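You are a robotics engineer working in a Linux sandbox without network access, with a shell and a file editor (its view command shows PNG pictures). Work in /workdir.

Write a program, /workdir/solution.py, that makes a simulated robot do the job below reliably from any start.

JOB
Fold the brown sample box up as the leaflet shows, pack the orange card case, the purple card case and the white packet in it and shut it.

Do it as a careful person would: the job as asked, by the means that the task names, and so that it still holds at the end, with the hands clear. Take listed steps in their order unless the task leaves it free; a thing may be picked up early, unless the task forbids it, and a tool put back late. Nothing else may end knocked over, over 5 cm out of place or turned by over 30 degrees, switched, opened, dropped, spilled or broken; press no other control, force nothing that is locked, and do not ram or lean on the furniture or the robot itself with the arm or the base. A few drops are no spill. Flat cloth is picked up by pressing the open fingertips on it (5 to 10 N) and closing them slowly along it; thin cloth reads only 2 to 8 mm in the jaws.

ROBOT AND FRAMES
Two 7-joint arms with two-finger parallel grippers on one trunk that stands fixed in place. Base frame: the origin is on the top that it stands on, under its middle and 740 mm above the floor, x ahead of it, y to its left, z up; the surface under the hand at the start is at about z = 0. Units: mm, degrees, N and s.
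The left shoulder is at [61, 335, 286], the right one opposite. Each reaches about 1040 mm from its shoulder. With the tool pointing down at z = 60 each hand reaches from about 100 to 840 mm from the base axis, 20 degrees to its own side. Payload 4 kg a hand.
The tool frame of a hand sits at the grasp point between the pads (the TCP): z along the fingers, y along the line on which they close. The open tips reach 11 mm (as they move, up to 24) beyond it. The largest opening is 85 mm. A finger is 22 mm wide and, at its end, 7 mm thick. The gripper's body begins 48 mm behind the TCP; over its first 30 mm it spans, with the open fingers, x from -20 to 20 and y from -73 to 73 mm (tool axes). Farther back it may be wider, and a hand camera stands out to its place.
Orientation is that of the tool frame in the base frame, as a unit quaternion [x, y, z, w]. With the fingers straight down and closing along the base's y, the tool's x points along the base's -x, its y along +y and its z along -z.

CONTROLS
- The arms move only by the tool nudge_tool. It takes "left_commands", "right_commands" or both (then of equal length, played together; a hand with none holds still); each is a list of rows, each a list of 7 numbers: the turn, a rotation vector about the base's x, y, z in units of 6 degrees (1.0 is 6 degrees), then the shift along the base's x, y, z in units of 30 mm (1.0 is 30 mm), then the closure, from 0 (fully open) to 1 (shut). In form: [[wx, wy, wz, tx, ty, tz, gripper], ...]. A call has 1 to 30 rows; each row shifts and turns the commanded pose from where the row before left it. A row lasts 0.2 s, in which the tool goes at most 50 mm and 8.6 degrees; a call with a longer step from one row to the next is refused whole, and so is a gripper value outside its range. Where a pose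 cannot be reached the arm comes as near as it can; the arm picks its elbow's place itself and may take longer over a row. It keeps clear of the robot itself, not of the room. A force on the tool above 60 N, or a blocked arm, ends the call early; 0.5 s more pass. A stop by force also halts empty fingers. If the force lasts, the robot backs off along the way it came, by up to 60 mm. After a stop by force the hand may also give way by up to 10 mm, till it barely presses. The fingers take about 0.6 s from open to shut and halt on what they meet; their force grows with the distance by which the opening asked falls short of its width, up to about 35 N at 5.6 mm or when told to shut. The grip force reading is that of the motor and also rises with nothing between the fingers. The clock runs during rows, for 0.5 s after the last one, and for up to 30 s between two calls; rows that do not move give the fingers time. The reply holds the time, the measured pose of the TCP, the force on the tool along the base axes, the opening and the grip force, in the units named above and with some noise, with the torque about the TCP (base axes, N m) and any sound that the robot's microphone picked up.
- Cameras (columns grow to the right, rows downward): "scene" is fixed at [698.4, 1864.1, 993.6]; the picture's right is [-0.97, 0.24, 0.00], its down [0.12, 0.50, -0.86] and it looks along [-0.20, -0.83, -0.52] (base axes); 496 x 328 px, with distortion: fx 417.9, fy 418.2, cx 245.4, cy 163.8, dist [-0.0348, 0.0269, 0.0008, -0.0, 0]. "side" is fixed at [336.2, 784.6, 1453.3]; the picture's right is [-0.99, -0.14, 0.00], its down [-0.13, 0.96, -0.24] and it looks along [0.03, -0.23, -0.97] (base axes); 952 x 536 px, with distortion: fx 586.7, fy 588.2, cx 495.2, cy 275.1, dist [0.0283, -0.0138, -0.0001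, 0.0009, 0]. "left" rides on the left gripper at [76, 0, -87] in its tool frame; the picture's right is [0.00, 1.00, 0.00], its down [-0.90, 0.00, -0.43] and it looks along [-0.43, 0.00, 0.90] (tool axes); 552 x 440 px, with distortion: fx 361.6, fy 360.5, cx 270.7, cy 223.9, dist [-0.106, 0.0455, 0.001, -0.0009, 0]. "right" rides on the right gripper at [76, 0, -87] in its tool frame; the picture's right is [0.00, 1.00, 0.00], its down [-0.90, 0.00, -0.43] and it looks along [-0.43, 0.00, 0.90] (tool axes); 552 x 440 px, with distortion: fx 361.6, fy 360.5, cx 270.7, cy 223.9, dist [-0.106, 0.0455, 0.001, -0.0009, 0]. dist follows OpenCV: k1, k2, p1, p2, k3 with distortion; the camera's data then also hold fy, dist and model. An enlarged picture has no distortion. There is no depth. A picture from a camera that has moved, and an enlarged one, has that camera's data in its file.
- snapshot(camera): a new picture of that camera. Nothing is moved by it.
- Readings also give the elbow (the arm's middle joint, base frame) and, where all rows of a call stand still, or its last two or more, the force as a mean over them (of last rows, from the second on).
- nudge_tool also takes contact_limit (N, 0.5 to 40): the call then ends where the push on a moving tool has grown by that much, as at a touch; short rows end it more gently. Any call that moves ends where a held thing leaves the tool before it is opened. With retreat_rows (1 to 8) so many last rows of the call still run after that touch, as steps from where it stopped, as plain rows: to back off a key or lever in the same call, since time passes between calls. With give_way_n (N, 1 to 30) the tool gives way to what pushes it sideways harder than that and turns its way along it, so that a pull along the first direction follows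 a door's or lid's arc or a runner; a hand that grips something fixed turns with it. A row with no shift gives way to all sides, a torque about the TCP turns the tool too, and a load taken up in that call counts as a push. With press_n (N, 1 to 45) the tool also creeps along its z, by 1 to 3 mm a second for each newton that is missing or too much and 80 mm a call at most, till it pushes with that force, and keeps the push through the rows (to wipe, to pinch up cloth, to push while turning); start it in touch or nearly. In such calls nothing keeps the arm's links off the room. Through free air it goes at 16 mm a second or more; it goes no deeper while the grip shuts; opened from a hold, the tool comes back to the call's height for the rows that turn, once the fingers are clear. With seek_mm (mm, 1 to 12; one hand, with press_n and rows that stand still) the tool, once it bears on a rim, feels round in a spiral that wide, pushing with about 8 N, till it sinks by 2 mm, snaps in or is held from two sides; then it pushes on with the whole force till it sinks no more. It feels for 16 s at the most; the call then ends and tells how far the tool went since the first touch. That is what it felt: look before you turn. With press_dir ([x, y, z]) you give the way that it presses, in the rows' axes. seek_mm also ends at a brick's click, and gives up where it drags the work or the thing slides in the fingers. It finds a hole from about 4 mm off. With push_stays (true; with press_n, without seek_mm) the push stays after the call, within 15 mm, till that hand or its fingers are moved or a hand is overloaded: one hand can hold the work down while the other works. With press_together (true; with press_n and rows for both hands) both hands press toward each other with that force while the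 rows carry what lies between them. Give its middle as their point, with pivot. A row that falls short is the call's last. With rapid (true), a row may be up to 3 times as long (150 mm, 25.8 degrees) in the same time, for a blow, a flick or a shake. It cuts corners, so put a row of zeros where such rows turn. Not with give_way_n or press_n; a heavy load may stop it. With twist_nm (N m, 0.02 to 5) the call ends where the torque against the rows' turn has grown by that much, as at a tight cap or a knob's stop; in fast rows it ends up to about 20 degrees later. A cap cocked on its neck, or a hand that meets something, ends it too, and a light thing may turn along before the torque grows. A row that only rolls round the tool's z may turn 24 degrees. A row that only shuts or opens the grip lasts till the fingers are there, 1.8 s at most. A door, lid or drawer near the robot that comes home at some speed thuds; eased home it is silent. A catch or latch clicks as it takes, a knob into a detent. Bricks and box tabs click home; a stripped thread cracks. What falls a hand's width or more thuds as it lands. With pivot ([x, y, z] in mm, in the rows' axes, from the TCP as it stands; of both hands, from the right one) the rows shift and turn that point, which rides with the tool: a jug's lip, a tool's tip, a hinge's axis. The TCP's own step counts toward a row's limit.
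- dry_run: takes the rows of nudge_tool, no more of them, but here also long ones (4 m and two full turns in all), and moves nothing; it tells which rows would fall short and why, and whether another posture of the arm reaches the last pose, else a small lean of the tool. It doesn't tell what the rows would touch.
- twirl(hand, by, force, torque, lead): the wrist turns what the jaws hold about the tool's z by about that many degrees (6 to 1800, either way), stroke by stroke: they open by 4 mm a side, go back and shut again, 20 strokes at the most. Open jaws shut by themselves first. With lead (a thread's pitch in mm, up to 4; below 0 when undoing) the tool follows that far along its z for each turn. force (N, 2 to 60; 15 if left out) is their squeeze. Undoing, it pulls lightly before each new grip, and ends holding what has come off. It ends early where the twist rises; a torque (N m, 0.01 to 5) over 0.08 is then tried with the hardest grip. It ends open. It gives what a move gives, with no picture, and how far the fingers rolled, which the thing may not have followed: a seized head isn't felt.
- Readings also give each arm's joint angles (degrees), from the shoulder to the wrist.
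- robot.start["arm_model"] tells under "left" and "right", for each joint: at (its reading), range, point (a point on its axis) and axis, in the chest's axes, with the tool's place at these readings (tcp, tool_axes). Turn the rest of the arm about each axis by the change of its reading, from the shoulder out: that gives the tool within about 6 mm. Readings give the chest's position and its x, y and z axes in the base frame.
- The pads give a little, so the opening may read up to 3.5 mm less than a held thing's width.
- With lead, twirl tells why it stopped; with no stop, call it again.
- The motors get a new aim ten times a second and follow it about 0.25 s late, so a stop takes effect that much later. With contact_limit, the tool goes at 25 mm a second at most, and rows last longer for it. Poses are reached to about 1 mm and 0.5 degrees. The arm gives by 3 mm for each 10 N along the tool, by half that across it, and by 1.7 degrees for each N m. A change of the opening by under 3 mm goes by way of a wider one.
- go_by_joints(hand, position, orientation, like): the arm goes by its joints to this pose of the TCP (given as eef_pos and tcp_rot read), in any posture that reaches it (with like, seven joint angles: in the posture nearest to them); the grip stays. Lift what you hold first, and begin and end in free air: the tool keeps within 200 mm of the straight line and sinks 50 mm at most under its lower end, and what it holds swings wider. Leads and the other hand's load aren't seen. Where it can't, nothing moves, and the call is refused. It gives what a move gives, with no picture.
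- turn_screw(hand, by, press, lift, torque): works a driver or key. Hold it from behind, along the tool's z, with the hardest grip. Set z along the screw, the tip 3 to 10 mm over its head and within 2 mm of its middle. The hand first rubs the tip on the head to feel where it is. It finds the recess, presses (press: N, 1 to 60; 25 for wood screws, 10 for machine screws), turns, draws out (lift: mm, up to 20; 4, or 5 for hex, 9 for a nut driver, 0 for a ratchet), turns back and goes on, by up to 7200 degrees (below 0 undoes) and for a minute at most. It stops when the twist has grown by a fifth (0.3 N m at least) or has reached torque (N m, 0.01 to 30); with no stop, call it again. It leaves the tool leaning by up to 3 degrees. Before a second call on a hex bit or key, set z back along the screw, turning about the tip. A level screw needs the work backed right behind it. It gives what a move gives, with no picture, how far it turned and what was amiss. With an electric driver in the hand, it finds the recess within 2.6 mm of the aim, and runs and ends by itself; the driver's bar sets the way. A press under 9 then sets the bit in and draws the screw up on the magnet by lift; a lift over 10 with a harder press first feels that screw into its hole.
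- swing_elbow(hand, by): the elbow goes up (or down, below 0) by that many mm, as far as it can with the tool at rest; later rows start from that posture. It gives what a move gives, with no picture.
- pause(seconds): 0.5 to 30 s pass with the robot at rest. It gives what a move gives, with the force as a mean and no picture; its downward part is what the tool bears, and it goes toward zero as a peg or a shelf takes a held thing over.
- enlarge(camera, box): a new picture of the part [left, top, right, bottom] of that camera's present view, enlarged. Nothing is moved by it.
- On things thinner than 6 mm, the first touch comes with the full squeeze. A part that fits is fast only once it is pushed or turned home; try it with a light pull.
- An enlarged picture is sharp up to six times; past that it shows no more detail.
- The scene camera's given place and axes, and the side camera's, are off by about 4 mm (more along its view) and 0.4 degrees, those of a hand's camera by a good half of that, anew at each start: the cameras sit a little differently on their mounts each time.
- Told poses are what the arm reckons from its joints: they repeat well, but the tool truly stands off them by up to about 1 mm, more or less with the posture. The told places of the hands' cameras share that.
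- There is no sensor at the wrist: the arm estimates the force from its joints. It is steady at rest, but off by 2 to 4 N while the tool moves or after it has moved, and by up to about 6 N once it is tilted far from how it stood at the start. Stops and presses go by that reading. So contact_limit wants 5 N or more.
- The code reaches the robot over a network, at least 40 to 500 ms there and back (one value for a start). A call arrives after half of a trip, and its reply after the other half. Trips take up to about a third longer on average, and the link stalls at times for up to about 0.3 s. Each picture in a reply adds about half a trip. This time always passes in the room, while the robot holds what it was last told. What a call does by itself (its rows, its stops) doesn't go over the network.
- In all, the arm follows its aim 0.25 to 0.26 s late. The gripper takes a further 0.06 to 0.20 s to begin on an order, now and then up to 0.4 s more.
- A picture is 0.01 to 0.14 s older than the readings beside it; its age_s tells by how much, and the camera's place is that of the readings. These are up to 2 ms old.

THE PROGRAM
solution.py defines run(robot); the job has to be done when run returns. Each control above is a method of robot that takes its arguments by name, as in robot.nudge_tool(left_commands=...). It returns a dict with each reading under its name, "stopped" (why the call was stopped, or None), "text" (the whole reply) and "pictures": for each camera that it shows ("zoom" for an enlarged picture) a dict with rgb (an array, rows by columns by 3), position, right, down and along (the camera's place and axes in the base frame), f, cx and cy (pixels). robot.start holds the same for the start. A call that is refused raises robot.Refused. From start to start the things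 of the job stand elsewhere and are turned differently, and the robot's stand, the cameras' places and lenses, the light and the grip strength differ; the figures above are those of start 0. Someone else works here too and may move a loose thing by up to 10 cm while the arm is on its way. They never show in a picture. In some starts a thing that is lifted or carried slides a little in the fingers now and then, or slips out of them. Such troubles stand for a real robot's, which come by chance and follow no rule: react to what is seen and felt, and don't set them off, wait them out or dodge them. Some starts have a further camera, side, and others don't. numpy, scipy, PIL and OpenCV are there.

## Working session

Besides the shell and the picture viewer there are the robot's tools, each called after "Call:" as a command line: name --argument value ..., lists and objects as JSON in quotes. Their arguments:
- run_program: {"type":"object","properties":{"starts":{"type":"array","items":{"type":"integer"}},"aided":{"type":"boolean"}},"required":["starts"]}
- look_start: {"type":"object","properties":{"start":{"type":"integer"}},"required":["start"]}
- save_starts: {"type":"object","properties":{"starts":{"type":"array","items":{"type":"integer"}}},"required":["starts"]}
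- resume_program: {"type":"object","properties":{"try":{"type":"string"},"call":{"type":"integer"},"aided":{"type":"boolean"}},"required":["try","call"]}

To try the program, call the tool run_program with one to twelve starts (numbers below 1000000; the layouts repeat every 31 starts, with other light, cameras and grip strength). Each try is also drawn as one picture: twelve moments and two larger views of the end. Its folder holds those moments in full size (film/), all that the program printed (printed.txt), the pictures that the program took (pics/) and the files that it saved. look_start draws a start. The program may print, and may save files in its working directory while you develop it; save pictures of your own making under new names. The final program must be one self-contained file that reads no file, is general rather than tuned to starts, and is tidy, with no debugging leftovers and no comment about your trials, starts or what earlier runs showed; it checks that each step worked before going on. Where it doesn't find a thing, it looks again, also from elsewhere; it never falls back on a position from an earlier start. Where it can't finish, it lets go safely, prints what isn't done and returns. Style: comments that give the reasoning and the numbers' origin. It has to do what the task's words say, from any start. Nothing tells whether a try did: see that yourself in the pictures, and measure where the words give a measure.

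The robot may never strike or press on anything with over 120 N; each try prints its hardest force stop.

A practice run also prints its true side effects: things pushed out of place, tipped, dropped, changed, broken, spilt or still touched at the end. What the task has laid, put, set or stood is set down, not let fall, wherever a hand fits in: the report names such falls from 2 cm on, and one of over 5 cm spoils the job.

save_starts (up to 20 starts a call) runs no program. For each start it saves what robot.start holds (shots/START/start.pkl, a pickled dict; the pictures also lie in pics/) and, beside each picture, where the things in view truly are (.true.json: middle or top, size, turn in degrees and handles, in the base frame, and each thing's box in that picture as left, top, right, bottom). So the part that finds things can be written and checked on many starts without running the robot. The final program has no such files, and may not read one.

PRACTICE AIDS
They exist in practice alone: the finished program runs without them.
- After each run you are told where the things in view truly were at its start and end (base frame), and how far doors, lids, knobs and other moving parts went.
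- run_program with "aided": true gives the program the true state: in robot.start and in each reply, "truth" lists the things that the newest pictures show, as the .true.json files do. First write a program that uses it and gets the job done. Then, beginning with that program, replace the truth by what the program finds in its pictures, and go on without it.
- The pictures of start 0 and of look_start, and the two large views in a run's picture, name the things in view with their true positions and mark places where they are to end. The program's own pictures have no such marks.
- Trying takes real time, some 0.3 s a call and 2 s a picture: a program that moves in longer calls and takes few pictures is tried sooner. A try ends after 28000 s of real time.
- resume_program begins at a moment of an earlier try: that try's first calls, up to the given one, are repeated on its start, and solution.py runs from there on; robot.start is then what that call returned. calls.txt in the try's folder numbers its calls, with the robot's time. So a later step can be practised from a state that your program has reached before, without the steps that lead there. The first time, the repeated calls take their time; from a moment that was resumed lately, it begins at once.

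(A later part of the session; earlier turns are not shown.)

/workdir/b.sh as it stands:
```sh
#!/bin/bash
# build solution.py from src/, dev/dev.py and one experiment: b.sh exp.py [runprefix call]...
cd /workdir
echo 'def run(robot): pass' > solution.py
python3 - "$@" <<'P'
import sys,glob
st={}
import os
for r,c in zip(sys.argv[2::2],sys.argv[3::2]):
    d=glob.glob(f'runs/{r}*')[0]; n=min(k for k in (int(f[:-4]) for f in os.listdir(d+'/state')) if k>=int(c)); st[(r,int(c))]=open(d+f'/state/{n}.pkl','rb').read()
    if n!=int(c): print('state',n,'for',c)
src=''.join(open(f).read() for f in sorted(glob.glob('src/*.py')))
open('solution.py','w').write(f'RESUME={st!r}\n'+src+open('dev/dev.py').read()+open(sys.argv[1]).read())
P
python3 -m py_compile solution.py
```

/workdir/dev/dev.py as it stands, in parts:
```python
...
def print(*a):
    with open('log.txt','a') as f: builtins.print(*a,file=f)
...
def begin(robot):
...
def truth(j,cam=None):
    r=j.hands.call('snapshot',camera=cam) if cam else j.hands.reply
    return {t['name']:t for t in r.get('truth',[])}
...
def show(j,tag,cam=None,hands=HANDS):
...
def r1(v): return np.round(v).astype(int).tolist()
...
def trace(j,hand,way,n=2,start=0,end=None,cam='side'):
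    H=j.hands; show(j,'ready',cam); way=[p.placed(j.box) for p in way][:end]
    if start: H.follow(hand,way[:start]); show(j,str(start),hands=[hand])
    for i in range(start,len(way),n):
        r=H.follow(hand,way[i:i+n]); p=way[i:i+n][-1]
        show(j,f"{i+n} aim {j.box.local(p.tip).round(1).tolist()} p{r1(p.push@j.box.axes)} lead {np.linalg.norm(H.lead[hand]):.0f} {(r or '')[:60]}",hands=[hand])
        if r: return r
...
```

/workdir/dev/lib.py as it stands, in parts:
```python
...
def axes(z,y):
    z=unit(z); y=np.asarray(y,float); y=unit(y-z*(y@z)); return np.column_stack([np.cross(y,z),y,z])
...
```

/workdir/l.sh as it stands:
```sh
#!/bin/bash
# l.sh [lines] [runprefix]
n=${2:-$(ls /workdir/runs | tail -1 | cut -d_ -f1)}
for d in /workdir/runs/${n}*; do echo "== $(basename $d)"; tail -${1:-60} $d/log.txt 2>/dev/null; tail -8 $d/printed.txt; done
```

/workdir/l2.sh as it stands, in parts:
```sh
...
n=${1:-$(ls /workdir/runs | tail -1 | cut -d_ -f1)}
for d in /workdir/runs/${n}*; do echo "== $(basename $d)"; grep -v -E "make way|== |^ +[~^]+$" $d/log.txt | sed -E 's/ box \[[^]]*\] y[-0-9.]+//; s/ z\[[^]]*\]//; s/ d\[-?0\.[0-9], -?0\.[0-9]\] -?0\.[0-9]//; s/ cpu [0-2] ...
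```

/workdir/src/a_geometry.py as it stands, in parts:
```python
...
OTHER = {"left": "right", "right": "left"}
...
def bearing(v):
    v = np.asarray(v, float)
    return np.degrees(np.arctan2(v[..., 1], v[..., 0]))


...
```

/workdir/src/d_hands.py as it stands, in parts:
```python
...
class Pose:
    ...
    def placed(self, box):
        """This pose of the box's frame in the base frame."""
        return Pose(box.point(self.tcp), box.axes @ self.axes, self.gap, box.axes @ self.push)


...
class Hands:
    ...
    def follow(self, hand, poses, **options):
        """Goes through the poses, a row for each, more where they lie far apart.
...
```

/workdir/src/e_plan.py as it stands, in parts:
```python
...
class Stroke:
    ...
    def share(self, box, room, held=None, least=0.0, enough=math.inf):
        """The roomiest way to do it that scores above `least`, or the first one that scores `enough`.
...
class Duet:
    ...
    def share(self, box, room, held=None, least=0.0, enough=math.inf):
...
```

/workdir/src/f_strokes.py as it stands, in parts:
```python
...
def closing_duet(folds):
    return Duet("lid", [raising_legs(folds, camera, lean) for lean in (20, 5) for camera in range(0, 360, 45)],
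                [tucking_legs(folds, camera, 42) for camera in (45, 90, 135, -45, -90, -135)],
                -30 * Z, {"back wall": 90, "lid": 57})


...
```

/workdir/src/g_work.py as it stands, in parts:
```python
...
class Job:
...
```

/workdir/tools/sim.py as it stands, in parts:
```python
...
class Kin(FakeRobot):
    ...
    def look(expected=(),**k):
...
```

```bash
cd /workdir; cat src/a_geometry.py src/b_box.py src/e_plan.py
```

```text
import functools
import itertools
import math

import cv2
import numpy as np
from scipy.spatial.transform import Rotation

X, Y, Z = np.eye(3)
HANDS = ("left", "right")
OTHER = {"left": "right", "right": "left"}


class Trouble(Exception):
    """A step could not be done; the text says which."""


# ---------------------------------------------------------------- geometry

def unit(v):
    v = np.asarray(v, float)
    return v / np.maximum(np.sqrt(dot(v, v)), 1e-9)[..., None]


def dot(a, b):
    return np.einsum("...i,...i->...", a, b)


def cos(degrees):
    return np.cos(np.radians(degrees))


def sin(degrees):
    return np.sin(np.radians(degrees))


def wrap(degrees):
    return (degrees + 180) % 360 - 180


def bearing(v):
    v = np.asarray(v, float)
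    return np.degrees(np.arctan2(v[..., 1], v[..., 0]))


def level(degrees):
    """The level unit vector with this bearing."""
    degrees = np.asarray(degrees, float)
    return np.stack([cos(degrees), sin(degrees), np.zeros_like(degrees)], axis=-1)


def turn(vector):
    """The rotation matrix of a rotation vector in degrees."""
    return Rotation.from_rotvec(np.radians(vector)).as_matrix()


def turn_vector(matrix):
    return np.degrees(Rotation.from_matrix(matrix).as_rotvec())


def downward(camera, lean=(0.0, 0.0, 0.0)):
    """Tool axes with the fingers down, the camera on the side with that bearing and
    the wrist leaning over by the level vector `lean` (degrees)."""
    x = level(camera)
    z = np.broadcast_to(-Z, x.shape)
    return turn(np.cross(Z, lean)) @ np.stack([x, np.cross(z, x), z], axis=-1)



def grid(xs, ys):
    """Points on the table's plane, x along the columns."""
    x, y = np.meshgrid(xs, ys)
    return np.stack([x, y, np.zeros_like(x)], axis=-1).astype(float)


def outside(points, solid):
    """How far points lie outside a convex solid, which is rows of outward normal and offset."""
    return functools.reduce(np.maximum, (points[..., :3] @ face[:3] - face[3] for face in solid))


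class Frame:
    """The place and turn of a thing that lies level."""

    def __init__(self, x, y, yaw, z=0.0):
        self.origin = np.array([x, y, z], float)
        self.yaw = yaw
        self.axes = np.array([[cos(yaw), -sin(yaw), 0], [sin(yaw), cos(yaw), 0], Z])

    def point(self, local):
        return self.origin + np.asarray(local, float) @ self.axes.T

    def local(self, point):
        return (np.asarray(point, float) - self.origin) @ self.axes

# ---------------------------------------------------------------- the box

# The box's own frame: origin on the table under the middle of the floor, x along its
# width, y toward the lid. All sizes are measured on pictures of the flat blank.
CARD = 3.0                       # thickness; the creases lie in its middle
HALF_X, HALF_Y = 121.5, 71.5     # floor, to its creases
WALL = 45.0                      # height of the walls
EAR_Y = 68.0                     # where the ears hinge on the sides
TOP, INNER = 7.0, 42.0           # wall top and inner wall, without the tabs
LID_X, LID = 117.0, 133.0        # half width and depth of the lid
FLAP = 37.0                      # lid flap and lid wings
FRONT_CREASE = -HALF_Y - WALL
LID_CREASE = HALF_Y + WALL
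FLAP_CREASE = LID_CREASE + LID
SIDES = {"left": -1, "right": 1}
SLOTS = [[(s * 49, -66.8), (s * 85.6, -66.8), (s * 85.6, -62.3), (s * 49, -62.3)] for s in (-1, 1)]


def both_halves(half):
    return half + [(-x, y) for x, y in reversed(half)]


def make_panels():
    """name: (panel it hangs on, point of the crease, direction away from the crease, outline)"""
    panels = {
        "floor": (None, (0, HALF_Y), -Y, both_halves([(122.5, -71.5), (122.5, 71.5)])),
        "front wall": ("floor", (0, -HALF_Y), -Y, both_halves([(122.5, -71.5), (122.5, -117)])),
        "wall top": ("front wall", (0, FRONT_CREASE), -Y, both_halves([(118.7, -116.5), (118.3, -123.5)])),
        "inner wall": ("wall top", (0, FRONT_CREASE - TOP), -Y, both_halves(
            [(118.3, -123.5), (116, -166), (84.6, -166), (82.7, -169), (52, -169), (49.6, -166)])),
        "back wall": ("floor", (0, HALF_Y), Y, both_halves([(122, 71.5), (122, 117.5)])),
        "lid": ("back wall", (0, LID_CREASE), Y, both_halves([(117.6, 116.5), (117.6, 250.5)])),
        "lid flap": ("lid", (0, FLAP_CREASE), Y, both_halves([(112, 249.5), (100.5, 286.7)])),
    }
    for side, s in SIDES.items():
        def mirrored(outline):
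            return [(s * x, y) for x, y in outline]
        panels[side + " side"] = ("floor", (s * HALF_X, 0), s * X, mirrored(
            [(121.5, -68.8), (166.5, -68.8), (166.5, 68.8), (121.5, 68.8)]))
        panels[side + " front ear"] = (side + " side", (0, -EAR_Y), -Y, mirrored(
            [(124.8, -68), (164.7, -68), (164.7, -107), (155, -126.3), (124.8, -126.3)]))
        panels[side + " back ear"] = (side + " side", (0, EAR_Y), Y, mirrored(
            [(124.8, 68), (164.7, 68), (164.7, 101.2), (154.8, 121), (124.8, 121)]))
        panels[side + " lid wing"] = ("lid", (s * LID_X, 0), s * X, mirrored(
            [(117, 123.6), (124.8, 125.1), (132.1, 130), (139.7, 138.4), (147.1, 150.3),
             (154.2, 164.3), (154.2, 229), (117, 243.5)]))
    return panels


PANELS = make_panels()


class Box(Frame):
    """Where the box lies and how far each crease is folded (degrees from flat)."""

    def __init__(self, x, y, yaw, folds=None):
        super().__init__(x, y, yaw)
        self.folds = {**dict.fromkeys(PANELS, 0.0), **(folds or {})}

    def at(self, x, y, yaw):
        return Box(x, y, yaw, self.folds)

    def folded(self, folds):
        return Box(*self.origin[:2], self.yaw, {**self.folds, **folds})

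    def lid_down(self):
        """The box with its lid pinned to the table: the back wall's crease then tips the tray up."""
        bend = self.folds["back wall"] + self.folds["lid"]
        return self.folded({"floor": bend, "back wall": bend, "lid": 0.0})

    def placing(self, name):
        """Rotation and shift that take a panel from the flat blank to its place."""
        parent, crease, away, _ = PANELS[name]
        axes, origin = self.placing(parent) if parent else (self.axes, self.origin)
        fold = turn(self.folds[name] * np.cross(away, Z))
        hinge = np.array([*crease, CARD / 2])
        return axes @ fold, origin + axes @ (hinge - fold @ hinge)

    def on_panel(self, name, flat, depth=CARD / 2):
        """Where points of the flat blank now are; depth 0 is the box's outer face."""
        axes, origin = self.placing(name)
        flat = np.asarray(flat, float)
        return origin + np.concatenate([flat, np.full((*flat.shape[:-1], 1), depth)], axis=-1) @ axes.T

    def outline(self, name, depth=CARD / 2):
        return self.on_panel(name, PANELS[name][3], depth)

    def cloud(self):
        """Points all over the card, to keep the hands off it."""
        return self.point(folded_points(tuple(self.folds.items())))


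@functools.lru_cache(maxsize=500)
def folded_points(folds):
    box = Box(0, 0, 0, dict(folds))
    return np.vstack([box.on_panel(name, cover(panel[3])) for name, panel in PANELS.items()])


def cover(outline, spacing=24.0):
    """Points on the rim and the face of an outline, at most `spacing` apart."""
    corners = np.array(outline, float)
    rim = [a + (b - a) * t for a, b in zip(corners, np.roll(corners, -1, axis=0))
           for t in np.linspace(0, 1, math.ceil(np.linalg.norm(b - a) / spacing), endpoint=False)]
    low, high = corners.min(0), corners.max(0)
    xs, ys = (np.linspace(a, b, math.ceil((b - a) / spacing) + 1)[1:-1] for a, b in zip(low, high))
    face = [(x, y) for x in xs for y in ys if cv2.pointPolygonTest(corners.astype(np.float32), (x, y), False) > 0]
    return np.array(rim + face)


# Width, length and height of what is packed.
SIZES = {"orange card case": (59, 99, 18), "purple card case": (59, 99, 18), "white packet": (44, 66, 20)}


class Item(Frame):
    """A thing to pack: origin under its middle, x along its width."""

    def __init__(self, name, x, y, yaw, z=0.0):
        super().__init__(x, y, yaw, z)
        self.name, self.size = name, np.array(SIZES[name], float)

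    def balls(self):
        half = (self.size - self.size[2]) / 2
        spots = grid(np.linspace(-half[0], half[0], 3), np.linspace(-half[1], half[1], 5)).reshape(-1, 3)
        return as_balls(self.point(spots + self.size[2] / 2 * Z), 0.7 * self.size[2])


# ---------------------------------------------------------------- sharing a fold between the hands

HOVER = 75.0                     # height of the fingertips before and after a stroke
AMPLE = 35.0                     # more clearance than this counts for nothing


def rating(free, awkward):
    """A clearance, less a cost for leaning and rolling the tool that counts where room is ample."""
    return free - awkward * np.clip(free / AMPLE, 0, 1)


def key_poses(way):
    """A few poses that stand for a path when its clearance is reckoned."""
    traits = np.array([[*pose.tcp, *(100 * pose.axes.ravel()), *pose.push] for pose in way])
    chosen, apart = [], np.full(len(way), math.inf)
    for i in range(len(way)):
        if apart[i] > 32 or i == len(way) - 1:
            chosen.append(way[i])
            apart = np.minimum(apart, np.linalg.norm(traits - traits[i], axis=1))
    return chosen


class Paths:
    """The key poses of several paths in the box's frame, as arrays."""

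    def __init__(self, ways):
        keys = [key_poses(way) for way in ways]
        self.owner = np.repeat(np.arange(len(keys)), [len(poses) for poses in keys])
        self.firsts = np.flatnonzero(np.diff(self.owner, prepend=-1))
        self.tcp, self.axes, self.tip, self.push = (np.array([getattr(pose, name) for poses in keys for pose in poses])
                                                    for name in ("tcp", "axes", "tip", "push"))
        self.gap = max(pose.gap for poses in keys for pose in poses)

    def reach(self, hand, box, room, least):
        """For the paths on which this hand keeps that much freedom: {number: (freedom, awkwardness, the arm's balls)}"""
        tcp, axes = box.point(self.tcp), box.axes @ self.axes
        # Fingers that come down beside the table would catch on its edge.
        on_table = np.where(self.tip[:, 2] < CARD, -outside(tcp, room.table) - 5, AMPLE)
        free = np.min([arm_posture(hand, tcp, axes)[2], strength(hand, tcp, self.push), on_table], axis=0)
        kept = (np.minimum.reduceat(free, self.firsts) > least)[self.owner]
        if not kept.any():
            return {}
        balls = arm_shape(hand, tcp[kept], axes[kept], self.gap)[0]
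        free[kept] = np.minimum(free[kept], room.gaps(balls))
        free = np.minimum.reduceat(free, self.firsts)
        rolls = wrap(bearing(axes[self.firsts, :, 0]) - bearing(tcp[self.firsts] - SHOULDER[hand]))
        return {i: (free[i], 0.02 * abs(rolls[i]), balls[self.owner[kept] == i]) for i in np.flatnonzero(free > least)}


def thinned(balls):
    """One ball of each group that nearly coincides."""
    balls = balls.reshape(-1, 4)
    return balls[np.unique(np.round(balls / 12) @ (1e6, 1e3, 1, 1e9), return_index=True)[1]]


def pressing_pose(point, axes):
    """The shut fingers touching a level face at this point."""
    return Pose.of_tip(point + tip_extent(axes, Z) * Z, axes)


LEANS = [np.zeros(3)] + [size * level(side) for size in (14, 28, 40) for side in range(0, 360, 45)]
HOLDING_TOOLS = np.array([downward(camera, lean) for camera in range(0, 360, 45) for lean in LEANS])


class Share:
    """Which hand works, where the other one presses, and the paths that they take in turn."""

    def __init__(self, score, worker=None, hold=None, legs=()):
        self.score, self.worker, self.hold, self.legs = score, worker, hold, legs


class Stroke:
    """One fold, in the box's frame. `ways` are the paths that the working hand may take, `holds` the
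    points where the other one may pin the box with its `push`. `stages` are the folds on the way,
    `leaves` those that it should leave, and `least` those that must be reached, in their sum, with
    none over `most`. `clicks` is the number of tabs that must have been heard to go home."""

    def __init__(self, name, folds, ways, holds, push, stages, leaves, least, most=math.inf, clicks=0):
        self.name, self.ways, self.leaves, self.least, self.most, self.clicks = name, ways, leaves, least, most, clicks
        self.paths, self.push = Paths(ways), np.array(push, float)
        self.tips = np.repeat(np.array(holds, float), len(HOLDING_TOOLS), axis=0)
        self.axes = np.tile(HOLDING_TOOLS, (len(holds), 1, 1))
        self.tcp = self.tips + 4 * Z - tip_reach(0) * self.axes[:, :, 2]
        self.leaning = 0.2 * np.degrees(np.arccos(-self.axes[:, 2, 2]))

        # How clear each hold is of the card and of the working hand does not depend on the box's place.
        holding = hand_balls(self.tcp, self.axes)
        box = Box(0, 0, 0, folds).lid_down() if holds[0][1] > HALF_Y else Box(0, 0, 0, folds)
        card = np.vstack([box.folded(stage).cloud() for stage in stages])
        clear = gaps(holding[:, :GRIPPER], thinned(as_balls(card[card[:, 2] > CARD + 6]))) + 15
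        working = hand_balls(self.paths.tcp, self.paths.axes, self.paths.gap)
        self.clear = [np.minimum(clear, gaps(holding, thinned(working[self.paths.owner == i])) + 8) for i in range(len(ways))]

    def done(self, folds, clicks, slack):
        return (sum(folds[name] - angle for name, angle in self.least.items()) >= -slack
                and max(folds[name] for name in self.least) <= self.most + slack and clicks >= self.clicks)

    def share(self, box, room, held=None, least=0.0, enough=math.inf):
        """The roomiest way to do it that scores above `least`, or the first one that scores `enough`.
        `held` is (hand, pose) of a hold that may be kept."""
        best = Share(least)
        for worker in HANDS:
            holder = OTHER[worker]
            paths = self.paths.reach(worker, box, room, best.score)
            if not paths:
                continue
            tcp, axes = box.point(self.tcp), box.axes @ self.axes
            freedom = strength(holder, tcp, self.push)
            if freedom.max() <= best.score:
                continue
            freedom = np.minimum(freedom, arm_posture(holder, tcp, axes)[2])
            awkward = self.leaning + 0.02 * np.abs(wrap(bearing(axes[:, :, 0]) - bearing(tcp - SHOULDER[holder])))
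            if held and held[0] == holder:
                # A hold that stays keeps the box where it was measured.
                apart = np.linalg.norm(box.point(self.tips) - held[1].tip, axis=1) + 100 * np.abs(axes - held[1].axes).max(axis=(1, 2))
                awkward[apart < 15] -= 8
            for i, (free, cost, balls) in sorted(paths.items(), key=lambda path: -rating(*path[1][:2])):
                frees = np.minimum(np.minimum(freedom, self.clear[i]), free)
                hope = rating(frees, awkward + cost)
                order = np.argsort(-hope)[:np.count_nonzero(hope > best.score)]
                # The likeliest holds first, then a sample of the rest.
                for batch in (order[:24], order[24::max(1, len(order) // (72 if enough < math.inf else 400))]):
                    if len(batch) and hope[batch[0]] > best.score:
                        holding = arm_shape(holder, tcp[batch], axes[batch])[0]
                        scores = rating(np.min([frees[batch], room.gaps(holding), gaps(holding, thinned(balls)) + 8], axis=0), awkward[batch] + cost)
                        if scores.max() > best.score:
                            hold = batch[scores.argmax()]
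                            best = Share(scores.max(), worker, pressing_pose(self.tips[hold], self.axes[hold]), [self.ways[i]])
                            if best.score >= enough:
                                return best
        return best if best.worker else Share(0.0)


class Duet:
    """A fold in which the hands take turns. `leading` and `answering` are the choices for each,
    as lists of paths; an answer begins with the pose that pins the box, clear of the `stage`."""

    def __init__(self, name, leading, answering, push, stage):
        self.name, self.push, self.stage = name, np.array(push, float), stage
        self.parts = [(choices, Paths(sum(choices, []))) for choices in (leading, answering)]

    @staticmethod
    def choices(hand, part, box, room, least):
        choices, paths = part
        reach = paths.reach(hand, box, room, least)
        for number, legs in enumerate(choices):
            found = [reach.get(number * len(legs) + i) for i in range(len(legs))]
            if all(found):
                yield [balls for _, _, balls in found], min(free for free, _, _ in found), found[0][1], legs

    def share(self, box, room, held=None, least=0.0, enough=math.inf):
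        best = Share(least)
        card = box.folded(self.stage).cloud()
        card = as_balls(card[card[:, 2] > WALL + 15])
        for worker in HANDS:
            leads = list(self.choices(worker, self.parts[0], box, room, best.score))
            answers = [(balls, min(free, gaps(balls[0][:, :GRIPPER], card).min() + 20), cost, legs)
                       for balls, free, cost, legs in self.choices(OTHER[worker], self.parts[1], box, room, best.score)] if leads else []
            pairs = [(min(lead[1], answer[1]), lead[2] + answer[2], lead, answer) for lead in leads for answer in answers]
            for free, cost, lead, answer in sorted(pairs, key=lambda pair: -rating(*pair[:2])):
                turns = [answer[0][0], *itertools.chain(*zip(lead[0], answer[0][1:]))]
                for waiting, moving in zip(turns, turns[1:]):
                    if rating(free, cost) > best.score:
                        free = min(free, gaps(moving, waiting[-1]).min() + 8)
                if rating(free, cost) > best.score:
                    best = Share(rating(free, cost), worker, answer[3][0][0], list(itertools.chain(*zip(lead[3], answer[3][1:]))))
                    if best.score >= enough:
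                        return best
        return best if best.worker else Share(0.0)
```

```bash
cd /workdir; for s in 0 6 7 12 14 25 1 3; do echo == $s; sed -n '/== lid$/,$p' runs/078_start$s/log.txt | grep -v "make way" | head -4| cut -c1-150; grep -E "look.*(LW|RW|FL|LBE|RBE|BW)=" runs/078_start$s/log.txt | sed -E 's/ box \[[^]]*\] y[-0-9.]+//; s/ d\[[^]]*\] [-0-9.]+//; s/look t=[0-9]+//' | tail -14 | tr '\n' ';' | cut -c1-700; echo; done
```

```text
== 0
[501] == lid
[508] look t=624 d[-0.0, 0.0] 0.0 box [339.0, 343.0] y143.0 
[514] look t=627 d[0.0, 0.0] 0.0 box [339.0, 343.0] y143.0  held f[-2, -5, 15]
[514]    plan 19 worker right cam 0 hold [0, -69, 56] z[0.0, 0.67, -0.74] cpu 0
[55]  RS=150 RFE=-54 RBE=-49 held f[-10, -1, 23];[69]  RS=88 RFE=-29 RBE=-29;[173]  LS=84 LFE=-33 LBE=-33 held f[7, -2, 25];[290]  LBE=84 held f[3, 1, 24];[326]  RBE=85 held f[0, 1, 27];[345]  TILT7 BW=6 held f[4, 3, 33];[363]  TILT8 LW=88 held f[10, 4, 32];[384]  TILT8 RW=87 held f[-8, 0, 26];[402]  TILT8 FL=54 held f[0, -10, 36];[521]  BW=88 LID=34;[531]  BW=13;[551]  LW=86;[570]  BW=88 LID=39;[577]  BW=15;

== 6
[442] == lid
[448] look t=538 d[-0.2, 0.0] 0.1 box [338.7, 343.0] y142.9 
[454] look t=542 d[0.2, 0.2] -0.0 box [338.5, 343.0] y142.9  held f[-1, -4, 16]
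[454]    plan 21 worker right cam 0 hold [0, -69, 55] z[0.0, 0.67, -0.74] cpu 0
[25]  LS=76 LFE=-20 LBE=-20 held f[7, 1, 31];[101]  LS=85 LFE=-34 LBE=-34 held f[8, 0, 24];[122]  RS=77 RFE=-22 RBE=-22 held f[-5, 1, 28];[133]  RS=85 RFE=-34 RBE=-34 held f[-6, 0, 29];[255]  LBE=84 held f[0, 0, 27];[273]  RBE=80 held f[1, -1, 28];[292]  TILT7 WT=81 IW=98 BW=7 RS=89 held f[1, 2, 31];[311]  TILT8 LW=88 held f[10, 1, 33];[330]  TILT9 RW=88 held f[-9, -1, 34];[365]  TILT9 FL=10 held f[-1, -8, 31];[378]  TILT9 FL=56 held f[-1, -9, 31];[469]  WT=84 IW=94 BW=12 LID=39;[515]  BW=88;[522]  BW=13;

== 7
[493] == lid
[500] look t=706 d[0.0, 0.1] -0.0 box [355.3, -149.9] y76.9 
[506] look t=711 d[0.0, 0.0] 0.0 box [355.3, -149.9] y76.9  held f[0, -1, 22]
[506]    plan 18 worker left cam 180 hold [0, -69, 56] z[0.0, 0.67, -0.74] cpu 0
[37]  LS=100 LFE=-27 LBE=-36 held f[4, -1, 28];[159]  RS=81 RFE=-33 RBE=-33 held f[-8, -1, 27];[286]  LBE=80 held f[2, 1, 24];[305]  RBE=83 held f[1, 2, 28];[326]  TILT6 WT=83 IW=96 BW=6 held f[1, 2, 30];[338]  TILT9 WT=79 IW=100 BW=9 held f[0, 3, 29];[357]  TILT10 LW=88 held f[9, 1, 27];[377]  TILT10 RW=88 held f[-6, 1, 32];[411]  TILT11 FL=52 held f[-1, -6, 35];[513]  BW=88 LID=37;[519]  BW=12;[558]  BW=88 LID=69 FL=54;[565]  BW=13 LID=44;

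== 12
[527] == lid
[534] look t=672 d[0.0, -0.1] -0.0 box [225.9, -20.6] y-132.5 
[540] look t=676 d[0.2, 0.2] 0.0 box [225.9, -20.8] y-132.5  held f[-2, -3, 21]
[540]    plan 14 worker left cam 45 hold [0, -69, 56] z[0.0, 0.67, -0.74] cpu 0
[77]  LS=81 LFE=-32 LBE=-32 held f[6, 0, 29];[188]  RS=81 RFE=-33 RBE=-33 held f[-5, 0, 27];[307]  LBE=80 held f[-2, -2, 26];[327]  RBE=84 held f[0, -1, 29];[348]  TILT6 WT=82 IW=97 BW=6 held f[0, 1, 29];[363]  BW=9 LS=89;[382]  TILT9 LW=88 held f[7, -3, 30];[402]  TILT8 RW=88 held f[-8, 1, 29];[438]  TILT8 FL=53 held f[1, -9, 37];[547]  BW=88 LID=39;[554]  BW=9;[594]  BW=88 LID=44;[600]  BW=10;

== 14
[442] == lid
[449] look t=676 d[0.0, 0.1] -0.0 box [353.0, -305.3] y36.1 
[455] look t=680 d[0.1, 0.2] 0.2 box [352.9, -305.1] y36.3  held f[1, -3, 23]
[455]    plan 5 worker left cam 180 hold [0, -69, 56] z[0.0, 0.67, -0.74] cpu 0
[21]  LS=92 LFE=-29 LBE=-36 held f[8, -1, 28];[56]  RS=84 RFE=-33 RBE=-33 held f[-7, 0, 30];[162]  LBE=79 held f[1, 0, 32];[214]  RBE=84 held f[2, 0, 28];[232]  TILT6 WT=78 IW=101 BW=6 held f[1, 0, 30];[322]  TILT8 LW=88 held f[8, -2, 32];[341]  TILT9 RW=88 held f[-8, 1, 35];[362]  TILT9 FL=53 held f[-2, -7, 36];[470]  WT=83 IW=96 BW=12 LID=39;[490]  BW=88 LID=44;[497]  BW=13;[536]  BW=88 LID=46;

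== 25
[485] == lid
[493] look t=671 d[-0.0, 0.0] 0.0 box [337.0, 343.0] y143.0 
[499] look t=675 d[0.0, 0.0] 0.0 box [337.0, 343.0] y143.0  held f[-4, -7, 18]
[499]    plan 20 worker right cam 0 hold [0, -69, 55] z[0.0, 0.67, -0.74] cpu 0
[20]  LS=80 LFE=-28 LBE=-29 held f[6, 1, 29];[130]  RS=85 RFE=-34 RBE=-34 held f[-6, 0, 31];[254]  LBE=80 held f[0, -2, 25];[272]  RBE=80 held f[0, -2, 29];[293]  TILT7 WT=78 IW=100 BW=6 held f[0, -1, 31];[326]  TILT8 LW=88 held f[6, 2, 33];[345]  TILT8 RW=88 held f[-9, 0, 29];[365]  TILT9 FL=52 held f[-2, -8, 35];[514]  WT=82 IW=97 BW=12 LID=39;[533]  BW=88 LID=44;[549]  BW=12;

== 1
[521] == lid
[527] look t=590 d[-0.0, 0.1] 0.0 box [334.0, 380.9] y152.5 
[533] look t=593 d[0.0, 0.0] 0.0 box [334.0, 380.9] y152.5  held f[-3, -5, 19]
[533]    plan 13 worker right cam -45 hold [0, -69, 56] z[0.0, 0.67, -0.74] cpu 0
[76]  LS=78 LFE=-22 LBE=-22 held f[5, 0, 28];[183]  LS=85 LFE=-34 LBE=-34 held f[6, -2, 27];[202]  RS=79 RFE=-26 RBE=-27 held f[-7, 0, 30];[213]  RS=86 RFE=-34 RBE=-34 held f[-4, 0, 29];[331]  LBE=80 held f[0, 0, 29];[349]  RBE=84 held f[1, 0, 25];[367]  TILT7 WT=84 IW=95 BW=7 held f[1, 1, 34];[386]  TILT8 LW=88 held f[7, -1, 33];[406]  TILT8 RW=88 held f[-10, 2, 32];[424]  TILT8 FL=55 held f[-3, -6, 36];[548]  WT=86 BW=87 LID=93 FL=85 LBE=89 RBE=89;

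== 3
[469] == lid
[476] look t=609 d[0.0, -0.1] -0.0 box [226.9, 8.6] y-127.5 
[482] look t=613 d[0.0, 0.0] 0.0 box [226.9, 8.6] y-127.5  held f[-1, -3, 21]
[482]    plan 26 worker left cam 90 hold [0, -69, 55] z[0.0, 0.67, -0.74] cpu 0
[22]  RS=82 RFE=-34 RBE=-34 held f[-7, 0, 30];[77]  LS=80 LFE=-33 LBE=-32 held f[8, -1, 27];[224]  LBE=84 held f[0, 0, 30];[245]  RBE=84 held f[-1, 1, 34];[265]  TILT6 BW=6 held f[3, 3, 32];[278]  TILT9 BW=9 held f[3, 3, 28];[291]  BW=11;[305]  LW=35;[327]  TILT12 LW=91 held f[6, -1, 27];[348]  TILT12 RW=88 held f[-9, -1, 32];[404]  TILT12 FL=54 held f[-1, -10, 40];[497]  BW=87 LID=93 FL=86 LBE=89 RBE=89;
```

```bash
cd /workdir; for s in 0 6 7 12 14 25; do echo == $s; sed -n '/== lid$/,$p' runs/078_start$s/log.txt | grep -v "make way" | sed -n '4,9p' | cut -c1-260 | sed -E 's/\(the readings.*now the measured one//; s/ box \[[^]]*\]//'; done; cat src/d_hands.py | sed -n '1,60p'
```

```text
== 0
[514]    plan 19 worker right cam 0 hold [0, -69, 56] z[0.0, 0.67, -0.74] cpu 0
   TEXT 515 stopped in row 30 (right hand): the force on the tool passed its limit at 61 N 
[515]    BACK OFF right stopped in row 30 (right hand): the force on the tool passed its limit at 61 N  at [2, 47, 145] f[-1, 5, 4]
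[521] look t=638 d[3.1, -4.3] -1.5 y141.5 BW=88 LID=34
[521] == lid
[531] look t=646 d[-0.1, -0.0] 0.0 y141.5 BW=13
== 6
[454]    plan 21 worker right cam 0 hold [0, -69, 55] z[0.0, 0.67, -0.74] cpu 0
[469] look t=576 d[-1.4, 8.1] 1.6 y144.5 WT=84 IW=94 BW=12 LID=39
[469] == lid
[476] look t=583 d[-0.1, -0.1] 0.0 y144.5 
[482] look t=586 d[0.0, 0.0] 0.0 y144.5  held f[-2, -5, 17]
[482]    plan 20 worker right cam -45 hold [0, -69, 56] z[0.0, 0.67, -0.74] cpu 0
== 7
[506]    plan 18 worker left cam 180 hold [0, -69, 56] z[0.0, 0.67, -0.74] cpu 0
   TEXT 507 stopped in row 28 (left hand): the force on the tool passed its limit at 66 N 
[507]    BACK OFF left stopped in row 28 (left hand): the force on the tool passed its limit at 66 N  at [-1, 57, 149] f[4, 2, 4]
[513] look t=722 d[-1.2, -3.1] 0.2 y77.1 BW=88 LID=37
[513] == lid
[519] look t=726 d[-0.2, 0.0] -0.0 y77.1 BW=12
== 12
[540]    plan 14 worker left cam 45 hold [0, -69, 56] z[0.0, 0.67, -0.74] cpu 0
   TEXT 541 stopped in row 30 (left hand): the force on the tool passed its limit at 65 N 
[541]    BACK OFF left stopped in row 30 (left hand): the force on the tool passed its limit at 65 N  at [0, 69, 147] f[0, 1, 3]
[547] look t=686 d[-0.5, -0.7] 0.3 y-132.2 BW=88 LID=39
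[547] == lid
[554] look t=690 d[-0.0, 0.0] 0.0 y-132.2 BW=9
== 14
[455]    plan 5 worker left cam 180 hold [0, -69, 56] z[0.0, 0.67, -0.74] cpu 0
[470] look t=718 d[-0.3, 2.8] -0.3 y35.9 WT=83 IW=96 BW=12 LID=39
[470] == lid
[477] look t=726 d[-0.2, -0.2] 0.2 y36.1 
[483] look t=731 d[0.0, 0.0] 0.0 y36.1  held f[0, -2, 23]
[483]    plan 24 worker left cam -135 hold [0, -69, 55] z[0.0, 0.67, -0.74] cpu 0
== 25
[499]    plan 20 worker right cam 0 hold [0, -69, 55] z[0.0, 0.67, -0.74] cpu 0
[514] look t=712 d[1.6, 6.2] -1.2 y141.8 WT=82 IW=97 BW=12 LID=39
[514] == lid
[520] look t=718 d[-0.2, -0.1] 0.0 y141.9 
[526] look t=722 d[0.0, 0.0] 0.0 y141.9  held f[-4, -6, 17]
[526]    plan 20 worker right cam -45 hold [0, -69, 56] z[0.0, 0.67, -0.74] cpu 0

# ---------------------------------------------------------------- moving the hands

LEAST_APART = 0.0                # between the two arms' balls, which are a little oversize
NO_PUSH = np.zeros(3)


class Pose:
    """A place of the TCP, the tool's axes, the opening of the jaws and the force that the tips exert."""

    push = NO_PUSH

    def __init__(self, tcp, axes, gap=0.0, push=NO_PUSH):
        self.tcp, self.axes, self.gap, self.push = np.array(tcp, float), np.array(axes, float), float(gap), np.array(push, float)

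    @classmethod
    def of_tip(cls, tip, axes, gap=0.0, push=NO_PUSH):
        return cls(tip - tip_reach(gap) * axes[:, 2], axes, gap, push)

    @property
    def tip(self):
        return self.tcp + tip_reach(self.gap) * self.axes[:, 2]

    def shifted(self, shift):
        return Pose(self.tcp + shift, self.axes, self.gap)

    def lifted_to(self, height):
        return self.shifted(max(0.0, height - self.tip[2]) * Z)

    def opened(self, gap):
        return Pose(self.tcp, self.axes, gap)

    def pushing(self, push):
        return Pose(self.tcp, self.axes, self.gap, push)

    def placed(self, box):
        """This pose of the box's frame in the base frame."""
        return Pose(box.point(self.tcp), box.axes @ self.axes, self.gap, box.axes @ self.push)


def between(a, b, step=45.0, turning=8.0):
    """Poses that lead straight from a to b (b included), one for each row of 0.2 s."""
    spin = turn_vector(b.axes @ a.axes.T)
    length = np.linalg.norm(b.tcp - a.tcp) + 0.6 * np.linalg.norm(b.push - a.push)      # an arm gives by about 0.6 mm per N
    count = max(1, math.ceil(max(length / step, np.linalg.norm(spin) / turning) - 1e-6))
    return [Pose(a.tcp + (b.tcp - a.tcp) * t, turn(spin * t) @ a.axes, a.gap + (b.gap - a.gap) * t, a.push + (b.push - a.push) * t)
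            for t in np.arange(1, count + 1) / count]


def shape_of(hand, poses, elbows=None):
    return arm_shape(hand, [p.tcp for p in poses], [p.axes for p in poses], max(p.gap for p in poses), elbows)


def to_polar(hand, pose):
    """Distance and bearing from the shoulder, height, camera's side and lean. Straight lines
    in these terms go round the arm's base and never roll the wrist through its limit."""
    up = -pose.axes[:, 2]
    lean = unit(up * (1, 1, 0)) * np.degrees(np.arccos(min(1.0, up[2])))
    out = pose.tcp - SHOULDER[hand]
    camera = bearing((turn(np.cross(lean, Z)) @ pose.axes)[:, 0])
```

```bash
cd /workdir; sed -n '/^class Hands/,$p' src/d_hands.py; cat dev/g9.py; ls runs/078_start0/ runs/078_start0/film
```

```text
class Hands:
    """Sends rows to the robot and keeps track of the commanded poses."""

    def __init__(self, robot):
        self.robot = robot
        self.reply = robot.start
        self.aim = {hand: self.measured(hand) for hand in HANDS}
        self.lead = dict.fromkeys(HANDS, NO_PUSH)       # how far beyond its aim a pushing hand is sent
        self.clicks = 0
        self.chains = {hand: Chain(robot.start["arm_model"][hand], np.array(robot.start["chest position"])) for hand in HANDS}

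    def measured(self, hand):
        return Pose(self.reply[hand + "_eef_pos"], Rotation.from_quat(self.reply[hand + "_tcp_rot"]).as_matrix(),
                    np.clip(self.reply[hand + "_finger_gap"], 0, FULL_GAP))

    def force(self, hand):
        return np.array(self.reply[hand + "_wrist_force"], float)

    def shape(self, hand):
        """The arm's balls as it stands."""
        pose = self.measured(hand)
        return arm_shape(hand, pose.tcp, pose.axes, pose.gap, np.array(self.reply[hand + "_elbow"], float))[0][0]

    def call(self, name, **arguments):
        reply = getattr(self.robot, name)(**arguments)
        if "left_eef_pos" in reply:
            self.reply = reply
        self.clicks += sum(line.count("click") for line in reply["text"].splitlines() if line.startswith("heard"))
        return reply

    def follow(self, hand, poses, **options):
        """Goes through the poses, a row for each, more where they lie far apart.
        Returns None, or the reason why the hand stopped or fell short."""
        leads = [NO_PUSH] * len(poses)
        if any(pose.push.any() for pose in poses):
            postures = self.chains[hand].rehearse(self.reply[hand + "_joint angles"], [self.aim[hand], *poses])[1:]
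            leads = list(map(yielding, postures, poses))
        path = [self.aim[hand].shifted(self.lead[hand])]
        for pose, lead in zip(poses, leads):
            path += between(path[-1], pose.shifted(lead), 49.0, 8.5)
        for first in range(0, len(path) - 1, 30):
            part = path[first:first + 31]
            rows = [[*map(float, turn_vector(b.axes @ a.axes.T) / 6), *map(float, (b.tcp - a.tcp) / 30),
                     float(np.clip(1 - b.gap / FULL_GAP, 0, 1))] for a, b in zip(part, part[1:])]
            reply = self.call("nudge_tool", **{hand + "_commands": rows}, **options)
            if reply["stopped"] or "out of reach" in reply["text"]:
                self.aim[hand] = part[-1]
                self.resume(hand)
                return reply["stopped"] or "out of reach"
        if poses:
            self.aim[hand], self.lead[hand] = poses[-1], leads[-1]
        return None

    def resume(self, hand):
        """After a stop the robot takes the measured pose as the commanded one."""
        self.aim[hand], self.lead[hand] = self.measured(hand).opened(self.aim[hand].gap), NO_PUSH

    def go(self, hand, pose, step=45.0, **options):
        return self.follow(hand, between(self.aim[hand], pose, step), **options)

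    def traverse(self, hand, poses, room):
        """Follows a route through free air. Routes are planned with the elbow at its highest, so it
        is swung back up wherever it would drift far, or toward the room or the other arm."""
        other, swung = self.shape(OTHER[hand]), False
        while poses:
            postures = self.chains[hand].rehearse(self.reply[hand + "_joint angles"], [self.aim[hand], *poses])[1:]
            elbows = np.array([points[3] for points, _ in postures])
            planned, _ = shape_of(hand, poses)
            real, _ = shape_of(hand, poses, elbows)
            drift = np.linalg.norm(elbows - planned[:, ELBOW, :3], axis=1)
            free = [np.minimum(room.gaps(balls), gaps(balls, other)) for balls in (real, planned)]
            risky = np.flatnonzero((drift > 150) | (free[0] < np.minimum(free[1] - 8, 25)))
            count = max(int(swung), risky[0] - 1) if len(risky) else len(poses)
            part, poses = poses[:count], poses[count:]
            stop = self.follow(hand, part + part[-1:])
            if stop:
                return stop
            if poses or drift[-1] > 45:
                self.call("swing_elbow", hand=hand, by=250)
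                swung = True
            # At rest in free air the reading is the truth; later rows are steps from it.
            self.aim[hand] = self.measured(hand).opened(self.aim[hand].gap)
        return None
Job.look=quick_look
def main(robot):
    j=begin(robot); H=j.hands; truth(j,'side'); j.look()
    k=closing_duet(j.box.folds); p=k.share(j.box,j.room,j.held); w=p.worker
    print(w,[ (r1(l[0].tip),round(bearing(l[0].axes[:,0])),len(l)) for l in p.legs])
    for n,(hand,leg) in enumerate(zip(itertools.cycle((w,OTHER[w])),p.legs)):
        print('LEG',n,hand)
        if n in(5,7): trace(j,hand,leg,2,0,cam='side')
        else: H.follow(hand,[q.placed(j.box) for q in leg]); show(j,'end','side')
    H.call('pause',seconds=10); show(j,'later','side')
runs/078_start0/:
calls.txt
film
film.png
log.txt
looks
pics
printed.txt
solution.py
state

runs/078_start0/film:
00_0s.png
01_27s.png
02_63s.png
03_99s.png
04_126s.png
05_161s.png
06_231s.png
07_292s.png
08_367s.png
09_455s.png
10_635s.png
11_739s.png
```

```bash
cd /workdir; cat > dev/h1.py <<'E'
Job.look=quick_look
def main(robot):
    j=begin(robot); H=j.hands; truth(j,'side'); j.look()
    k=closing_duet(j.box.folds); p=k.share(j.box,j.room,j.held); w=p.worker
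    print(w,[ (r1(l[0].tip),round(bearing(l[0].axes[:,0])),len(l)) for l in p.legs])
    for n,(hand,leg) in enumerate(zip(itertools.cycle((w,OTHER[w])),p.legs)):
        print('LEG',n,hand)
        if n in(0,5,7):
            if trace(j,hand,leg,1 if n==0 else 2,6 if n==0 else 0,cam='side'): break
        else: H.follow(hand,[q.placed(j.box) for q in leg]); show(j,'end','side')
    truth(j,'scene'); show(j,'later','side')
E
./b.sh dev/h1.py 078_start0 514
```

```text
(no output)
```

Call:
resume_program --try "078_start0" --call 514 --aided true

```text
start 0: the program ran to its end; ended at 650 s after 29 calls; force stops 1, the hardest at 61 N; side effects: samples front is still touched; samples roll is still touched; samples lid is still touched; picture: runs/079_start0/film.png
truly, at the start (base frame, mm): brown sample box middle [246.0, 448.0, 2.0], turned -115.0 degrees; orange card case middle [462.0, 703.0, 9.0], turned 139.0 degrees; brown sample box inside top [247.0, 447.0, 3.0], turned -115.0 degrees; purple card case middle [647.0, 402.0, 9.0], turned -30.0 degrees; white packet middle [598.0, 247.0, 10.0], turned -86.0 degrees; leaflet middle [349.0, -71.0, 133.0], turned -148.0 degrees; brown sample box left lid wing middle [471.0, 492.0, 2.0], turned to 0.0 degrees (shut 90.0, open 0.0); brown sample box lid middle [412.0, 371.0, 2.0], turned to -0.0 degrees (shut 90.0, open 0.0); brown sample box left back ear middle [391.0, 540.0, 2.0], turned to 0.0 degrees (shut 90.0, open 0.0); brown sample box back wall middle [331.0, 409.0, 2.0], turned to -0.0 degrees (shut 90.0, open 0.0); brown sample box lid flap middle [489.0, 336.0, 2.0], turned to 0.0 degrees (shut 90.0, open 0.0); brown sample box left side middle [306.0, 579.0, 2.0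], turned to 0.0 degrees (shut 90.0, open 0.0); brown sample box right lid wing middle [358.0, 248.0, 2.0], turned to 0.0 degrees (shut 90.0, open 0.0); brown sample box right back ear middle [270.0, 278.0, 2.0], turned to 0.0 degrees (shut 90.0, open 0.0); brown sample box left front ear middle [218.0, 619.0, 2.0], turned to -0.0 degrees (shut 90.0, open 0.0); brown sample box front wall middle [160.0, 488.0, 2.0], turned to -0.0 degrees (shut 90.0, open 0.0)
truly, at the end (base frame, mm): brown sample box middle [341.0, 349.0, 2.0], turned 142.0 degrees; orange card case middle [394.0, 314.0, 12.0], turned -36.0 degrees; brown sample box inside top [340.0, 348.0, 3.0], turned 142.0 degrees; purple card case middle [295.0, 392.0, 12.0], turned 140.0 degrees; white packet middle [338.0, 344.0, 13.0], turned 142.0 degrees; brown sample box wall top middle [383.0, 403.0, 47.0], turned to 86.9 degrees (shut 90.0, open 0.0); brown sample box lid flap middle [328.0, 332.0, 151.0], turned to 56.3 degrees (shut 90.0, open 0.0); brown sample box front wall middle [385.0, 406.0, 24.0], turned to 89.5 degrees (shut 90.0, open 0.0); brown sample box inner wall middle [381.0, 400.0, 25.0], turned to 92.2 degrees (shut 90.0, open 0.0); brown sample box lid middle [297.0, 293.0, 91.0], turned to 74.8 degrees (shut 90.0, open 0.0); brown sample box left lid wing middle [400.0, 233.0, 86.0], turned to 85.4 degrees (shut 90.0, open 0.0); brown sample box right lid wing middle [213.0, 378.0, 86.0], turned to 85.4 degrees (shut 90.0, open 0.0); brown sample box back wall middle [287.0, 280.0, 18.0], turned to 43.9 degrees (shut 90.0, open 0.0); brown sample box right side middle [245.0, 425.0, 24.0], turned to 89.0 degrees (shut 90.0, open 0.0); brown sample box left side middle [437.0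, 274.0, 24.0], turned to 89.1 degrees (shut 90.0, open 0.0); brown sample box left back ear middle [380.0, 242.0, 25.0], turned to 107.2 degrees (shut 90.0, open 0.0)
truly, parts that move: brown sample box left lid wing turns from 90 (shut) to 0 (open) degrees: 0 at the start, 0 to 87.8 on the way, 85.4 at the end; brown sample box lid turns from 90 (shut) to 0 (open) degrees: -0 at the start, -1.4 to 78 on the way, 74.8 at the end; brown sample box left back ear turns from 90 (shut) to 0 (open) degrees: 0 at the start, -32.8 to 137.9 on the way, 107.2 at the end; brown sample box back wall turns from 90 (shut) to 0 (open) degrees: -0 at the start, -0.6 to 43.9 on the way, 43.9 at the end; brown sample box lid flap turns from 90 (shut) to 0 (open) degrees: 0 at the start, 0 to 93.7 on the way, 56.3 at the end; brown sample box left side turns from 90 (shut) to 0 (open) degrees: 0 at the start, 0 to 147.8 on the way, 89.1 at the end; brown sample box right lid wing turns from 90 (shut) to 0 (open) degrees: 0 at the start, 0 to 86.7 on the way, 85.4 at the end; brown sample box right back ear turns from 90 (shut) to 0 (open) degrees: 0 at the start, -48.6 to 111.6 on the way, 107.4 at the end
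```

```bash
cd /workdir; ./l.sh 70 | cut -c1-230 | sed -E 's/ box \[[^]]*\] y[-0-9.]+//'
```

```text
== 079_start0
resume ('078_start0', 514)
right [([0, 286, 100], 0, 33), ([0, -69, 56], -143, 9), ([0, 18, 82], 0, 2), ([0, -95, 123], -143, 8), ([0, 16, 79], 0, 13), ([0, -78, 86], -143, 7), ([0, 70, 52], 0, 3), ([0, -67, 72], -136, 29), ([0, 70, 52], 0, 7), ([0, -47, 67
LEG 0 right
[516] ready t=628 FW=90 WT=87 IW=92 FL=54 LS=90 LFE=90 LW=88 RS=90 RFE=90 RW=87 | l [0.8, -72.5, 46.0] f[-1, -5, 15] | r [0.9, 285.7, 100.8] f[0, 0, 0]
[517] 6 d[0.0, 0.0] 0.0 LID=-1 FL=55 | r [-0.4, 279.0, 12.4] f[-1, 3, 1]
[518] 7 aim [0.0, 270.0, 11.9] p[0, 0, 0] lead 0  d[0.0, 0.0] 0.0 FL=70 | r [-0.2, 271.2, 12.5] f[0, 4, 1]
[519] 8 aim [0.0, 262.0, 11.9] p[0, 0, 0] lead 0  d[0.0, 0.0] 0.0 FL=84 | r [-0.3, 263.3, 12.0] f[-1, 5, 1]
[520] 9 aim [0.0, 254.0, 11.9] p[0, 0, 0] lead 0  d[0.0, 0.0] 0.0 FL=90 | r [-0.3, 262.1, 10.8] f[0, 14, 2]
[521] 10 aim [0.0, 247.9, 39.8] p[0, -1, 2] lead 1  d[0.6, -0.8] 0.0 LID=2 FL=94 | r [-0.0, 254.2, 40.9] f[-1, 11, 3]
[522] 11 aim [0.0, 234.7, 70.5] p[0, -1, 2] lead 2  d[0.8, -2.0] -0.5 LID=8 FL=84 | r [1.2, 241.5, 73.1] f[-2, 16, 5]
[523] 12 aim [0.0, 222.8, 89.5] p[0, -1, 1] lead 2  d[0.9, -2.2] -0.3 LID=13 FL=83 | r [1.3, 228.6, 94.3] f[-2, 17, 7]
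[524] 13 aim [0.0, 212.4, 103.0] p[0, -1, 1] lead 2  d[0.9, -2.2] -0.3 LID=20 | r [1.1, 215.7, 109.0] f[-3, 15, 8]
[525] 14 aim [0.0, 200.8, 115.5] p[0, -1, 1] lead 2  d[0.9, -2.2] -0.3 LID=29 FL=72 | r [1.1, 202.6, 120.9] f[0, 10, 8]
[526] 15 aim [-0.0, 188.0, 126.8] p[0, -1, 1] lead 2  d[0.9, -2.2] -0.3 LID=33 FL=67 | r [1.0, 188.8, 131.8] f[0, 8, 7]
[527] 16 aim [-0.0, 174.2, 136.8] p[0, -2, 1] lead 2  d[0.9, -2.2] -0.3 LID=36 FL=64 | r [1.0, 174.0, 141.4] f[0, 5, 4]
[528] 17 aim [0.0, 159.5, 145.5] p[0, -2, 1] lead 2  d[0.9, -2.2] -0.3 LID=38 FL=62 | r [0.6, 159.5, 149.3] f[-2, 3, 2]
[529] 18 aim [0.0, 144.0, 152.7] p[0, -2, 1] lead 1  d[0.9, -2.2] -0.3 LID=40 FL=60 | r [0.6, 143.7, 155.9] f[0, 3, 4]
[530] 19 aim [-0.0, 127.9, 158.4] p[0, -2, 0] lead 1  d[0.5, -1.8] -0.3 LID=42 FL=57 | r [-0.1, 127.5, 160.9] f[1, 5, 3]
[531] 20 aim [-0.0, 111.3, 162.5] p[0, -2, 0] lead 1  d[0.5, -1.8] -0.3 LID=45 FL=55 | r [-0.5, 111.3, 163.7] f[1, 3, 1]
[532] 21 aim [-0.0, 95.1, 160.0] p[0, -2, 0] lead 1  d[0.5, -1.8] -0.3 LID=52 | r [-0.7, 94.7, 162.2] f[0, 3, 2]
[533] 22 aim [-0.0, 80.3, 153.0] p[0, -2, 0] lead 1  d[0.5, -1.8] -0.3 LID=65 | r [-0.5, 79.8, 154.9] f[0, 1, 2]
[534] 23 aim [-0.0, 67.0, 144.7] p[0, -2, 0] lead 1  d[0.5, -1.8] -0.3 LID=77 | r [-0.4, 65.9, 146.4] f[-1, 1, 2]
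[535] 24 aim [-0.0, 55.4, 135.4] p[0, -2, -1] lead 1  d[0.6, -1.9] -0.2 BW=38 LID=78 LS=0 | r [-0.4, 56.9, 144.2] f[-2, 12, 11]
[536] 25 aim [-0.0, 53.1, 131.8] p[0, -2, -1] lead 1  d[0.6, -1.9] -0.2 BW=38 FL=57 | r [-0.2, 55.2, 144.0] f[-1, 12, 15]
[537] 26 aim [0.0, 47.6, 124.6] p[0, -2, -1] lead 1  d[0.6, -1.9] -0.2 BW=40 FL=66 LW=86 RFE=91 RW=86 | r [-0.4, 52.1, 143.9] f[-5, 23, 25]
[538] 27 aim [-0.0, 41.7, 120.0] p[0, -2, -1] lead 1  d[2.0, -4.8] -0.5 BW=41 FL=69 | r [1.2, 46.8, 143.8] f[-3, 28, 32]
[539] 28 aim [-0.0, 36.4, 115.0] p[0, -2, -1] lead 1  d[2.0, -4.8] -0.5 BW=43 | r [1.3, 44.6, 143.7] f[-3, 33, 40]
[540] 29 aim [-0.0, 31.7, 109.6] p[0, -2, -2] lead 1  d[2.0, -4.8] -0.5 BW=44 | r [1.3, 42.5, 143.6] f[-4, 32, 46]
   TEXT 541 stopped in row 1 (right hand): the force on the tool passed its limit at 61 N (the readings are from after the stop); the commanded pose is now the measured one
[541] 30 aim [-0.0, 27.5, 104.0] p[0, -2, -2] lead 0 stopped in row 1 (right hand): the force on the tool passed  d[2.3, -6.3] -0.9 FW=90 FL=57 LFE=90 RFE=90 | r [1.0, 42.5, 144.7] f[-2, 7, 6]
[543] later t=650 FW=90 WT=87 BW=44 LID=75 FL=56 LS=89 LBE=107 LW=85 RS=89 RBE=107 RW=85 | l [1.5, -79.9, 46.3] f[-1, -3, 5] | r [1.0, 42.5, 144.7] f[-2, 7, 6]
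```

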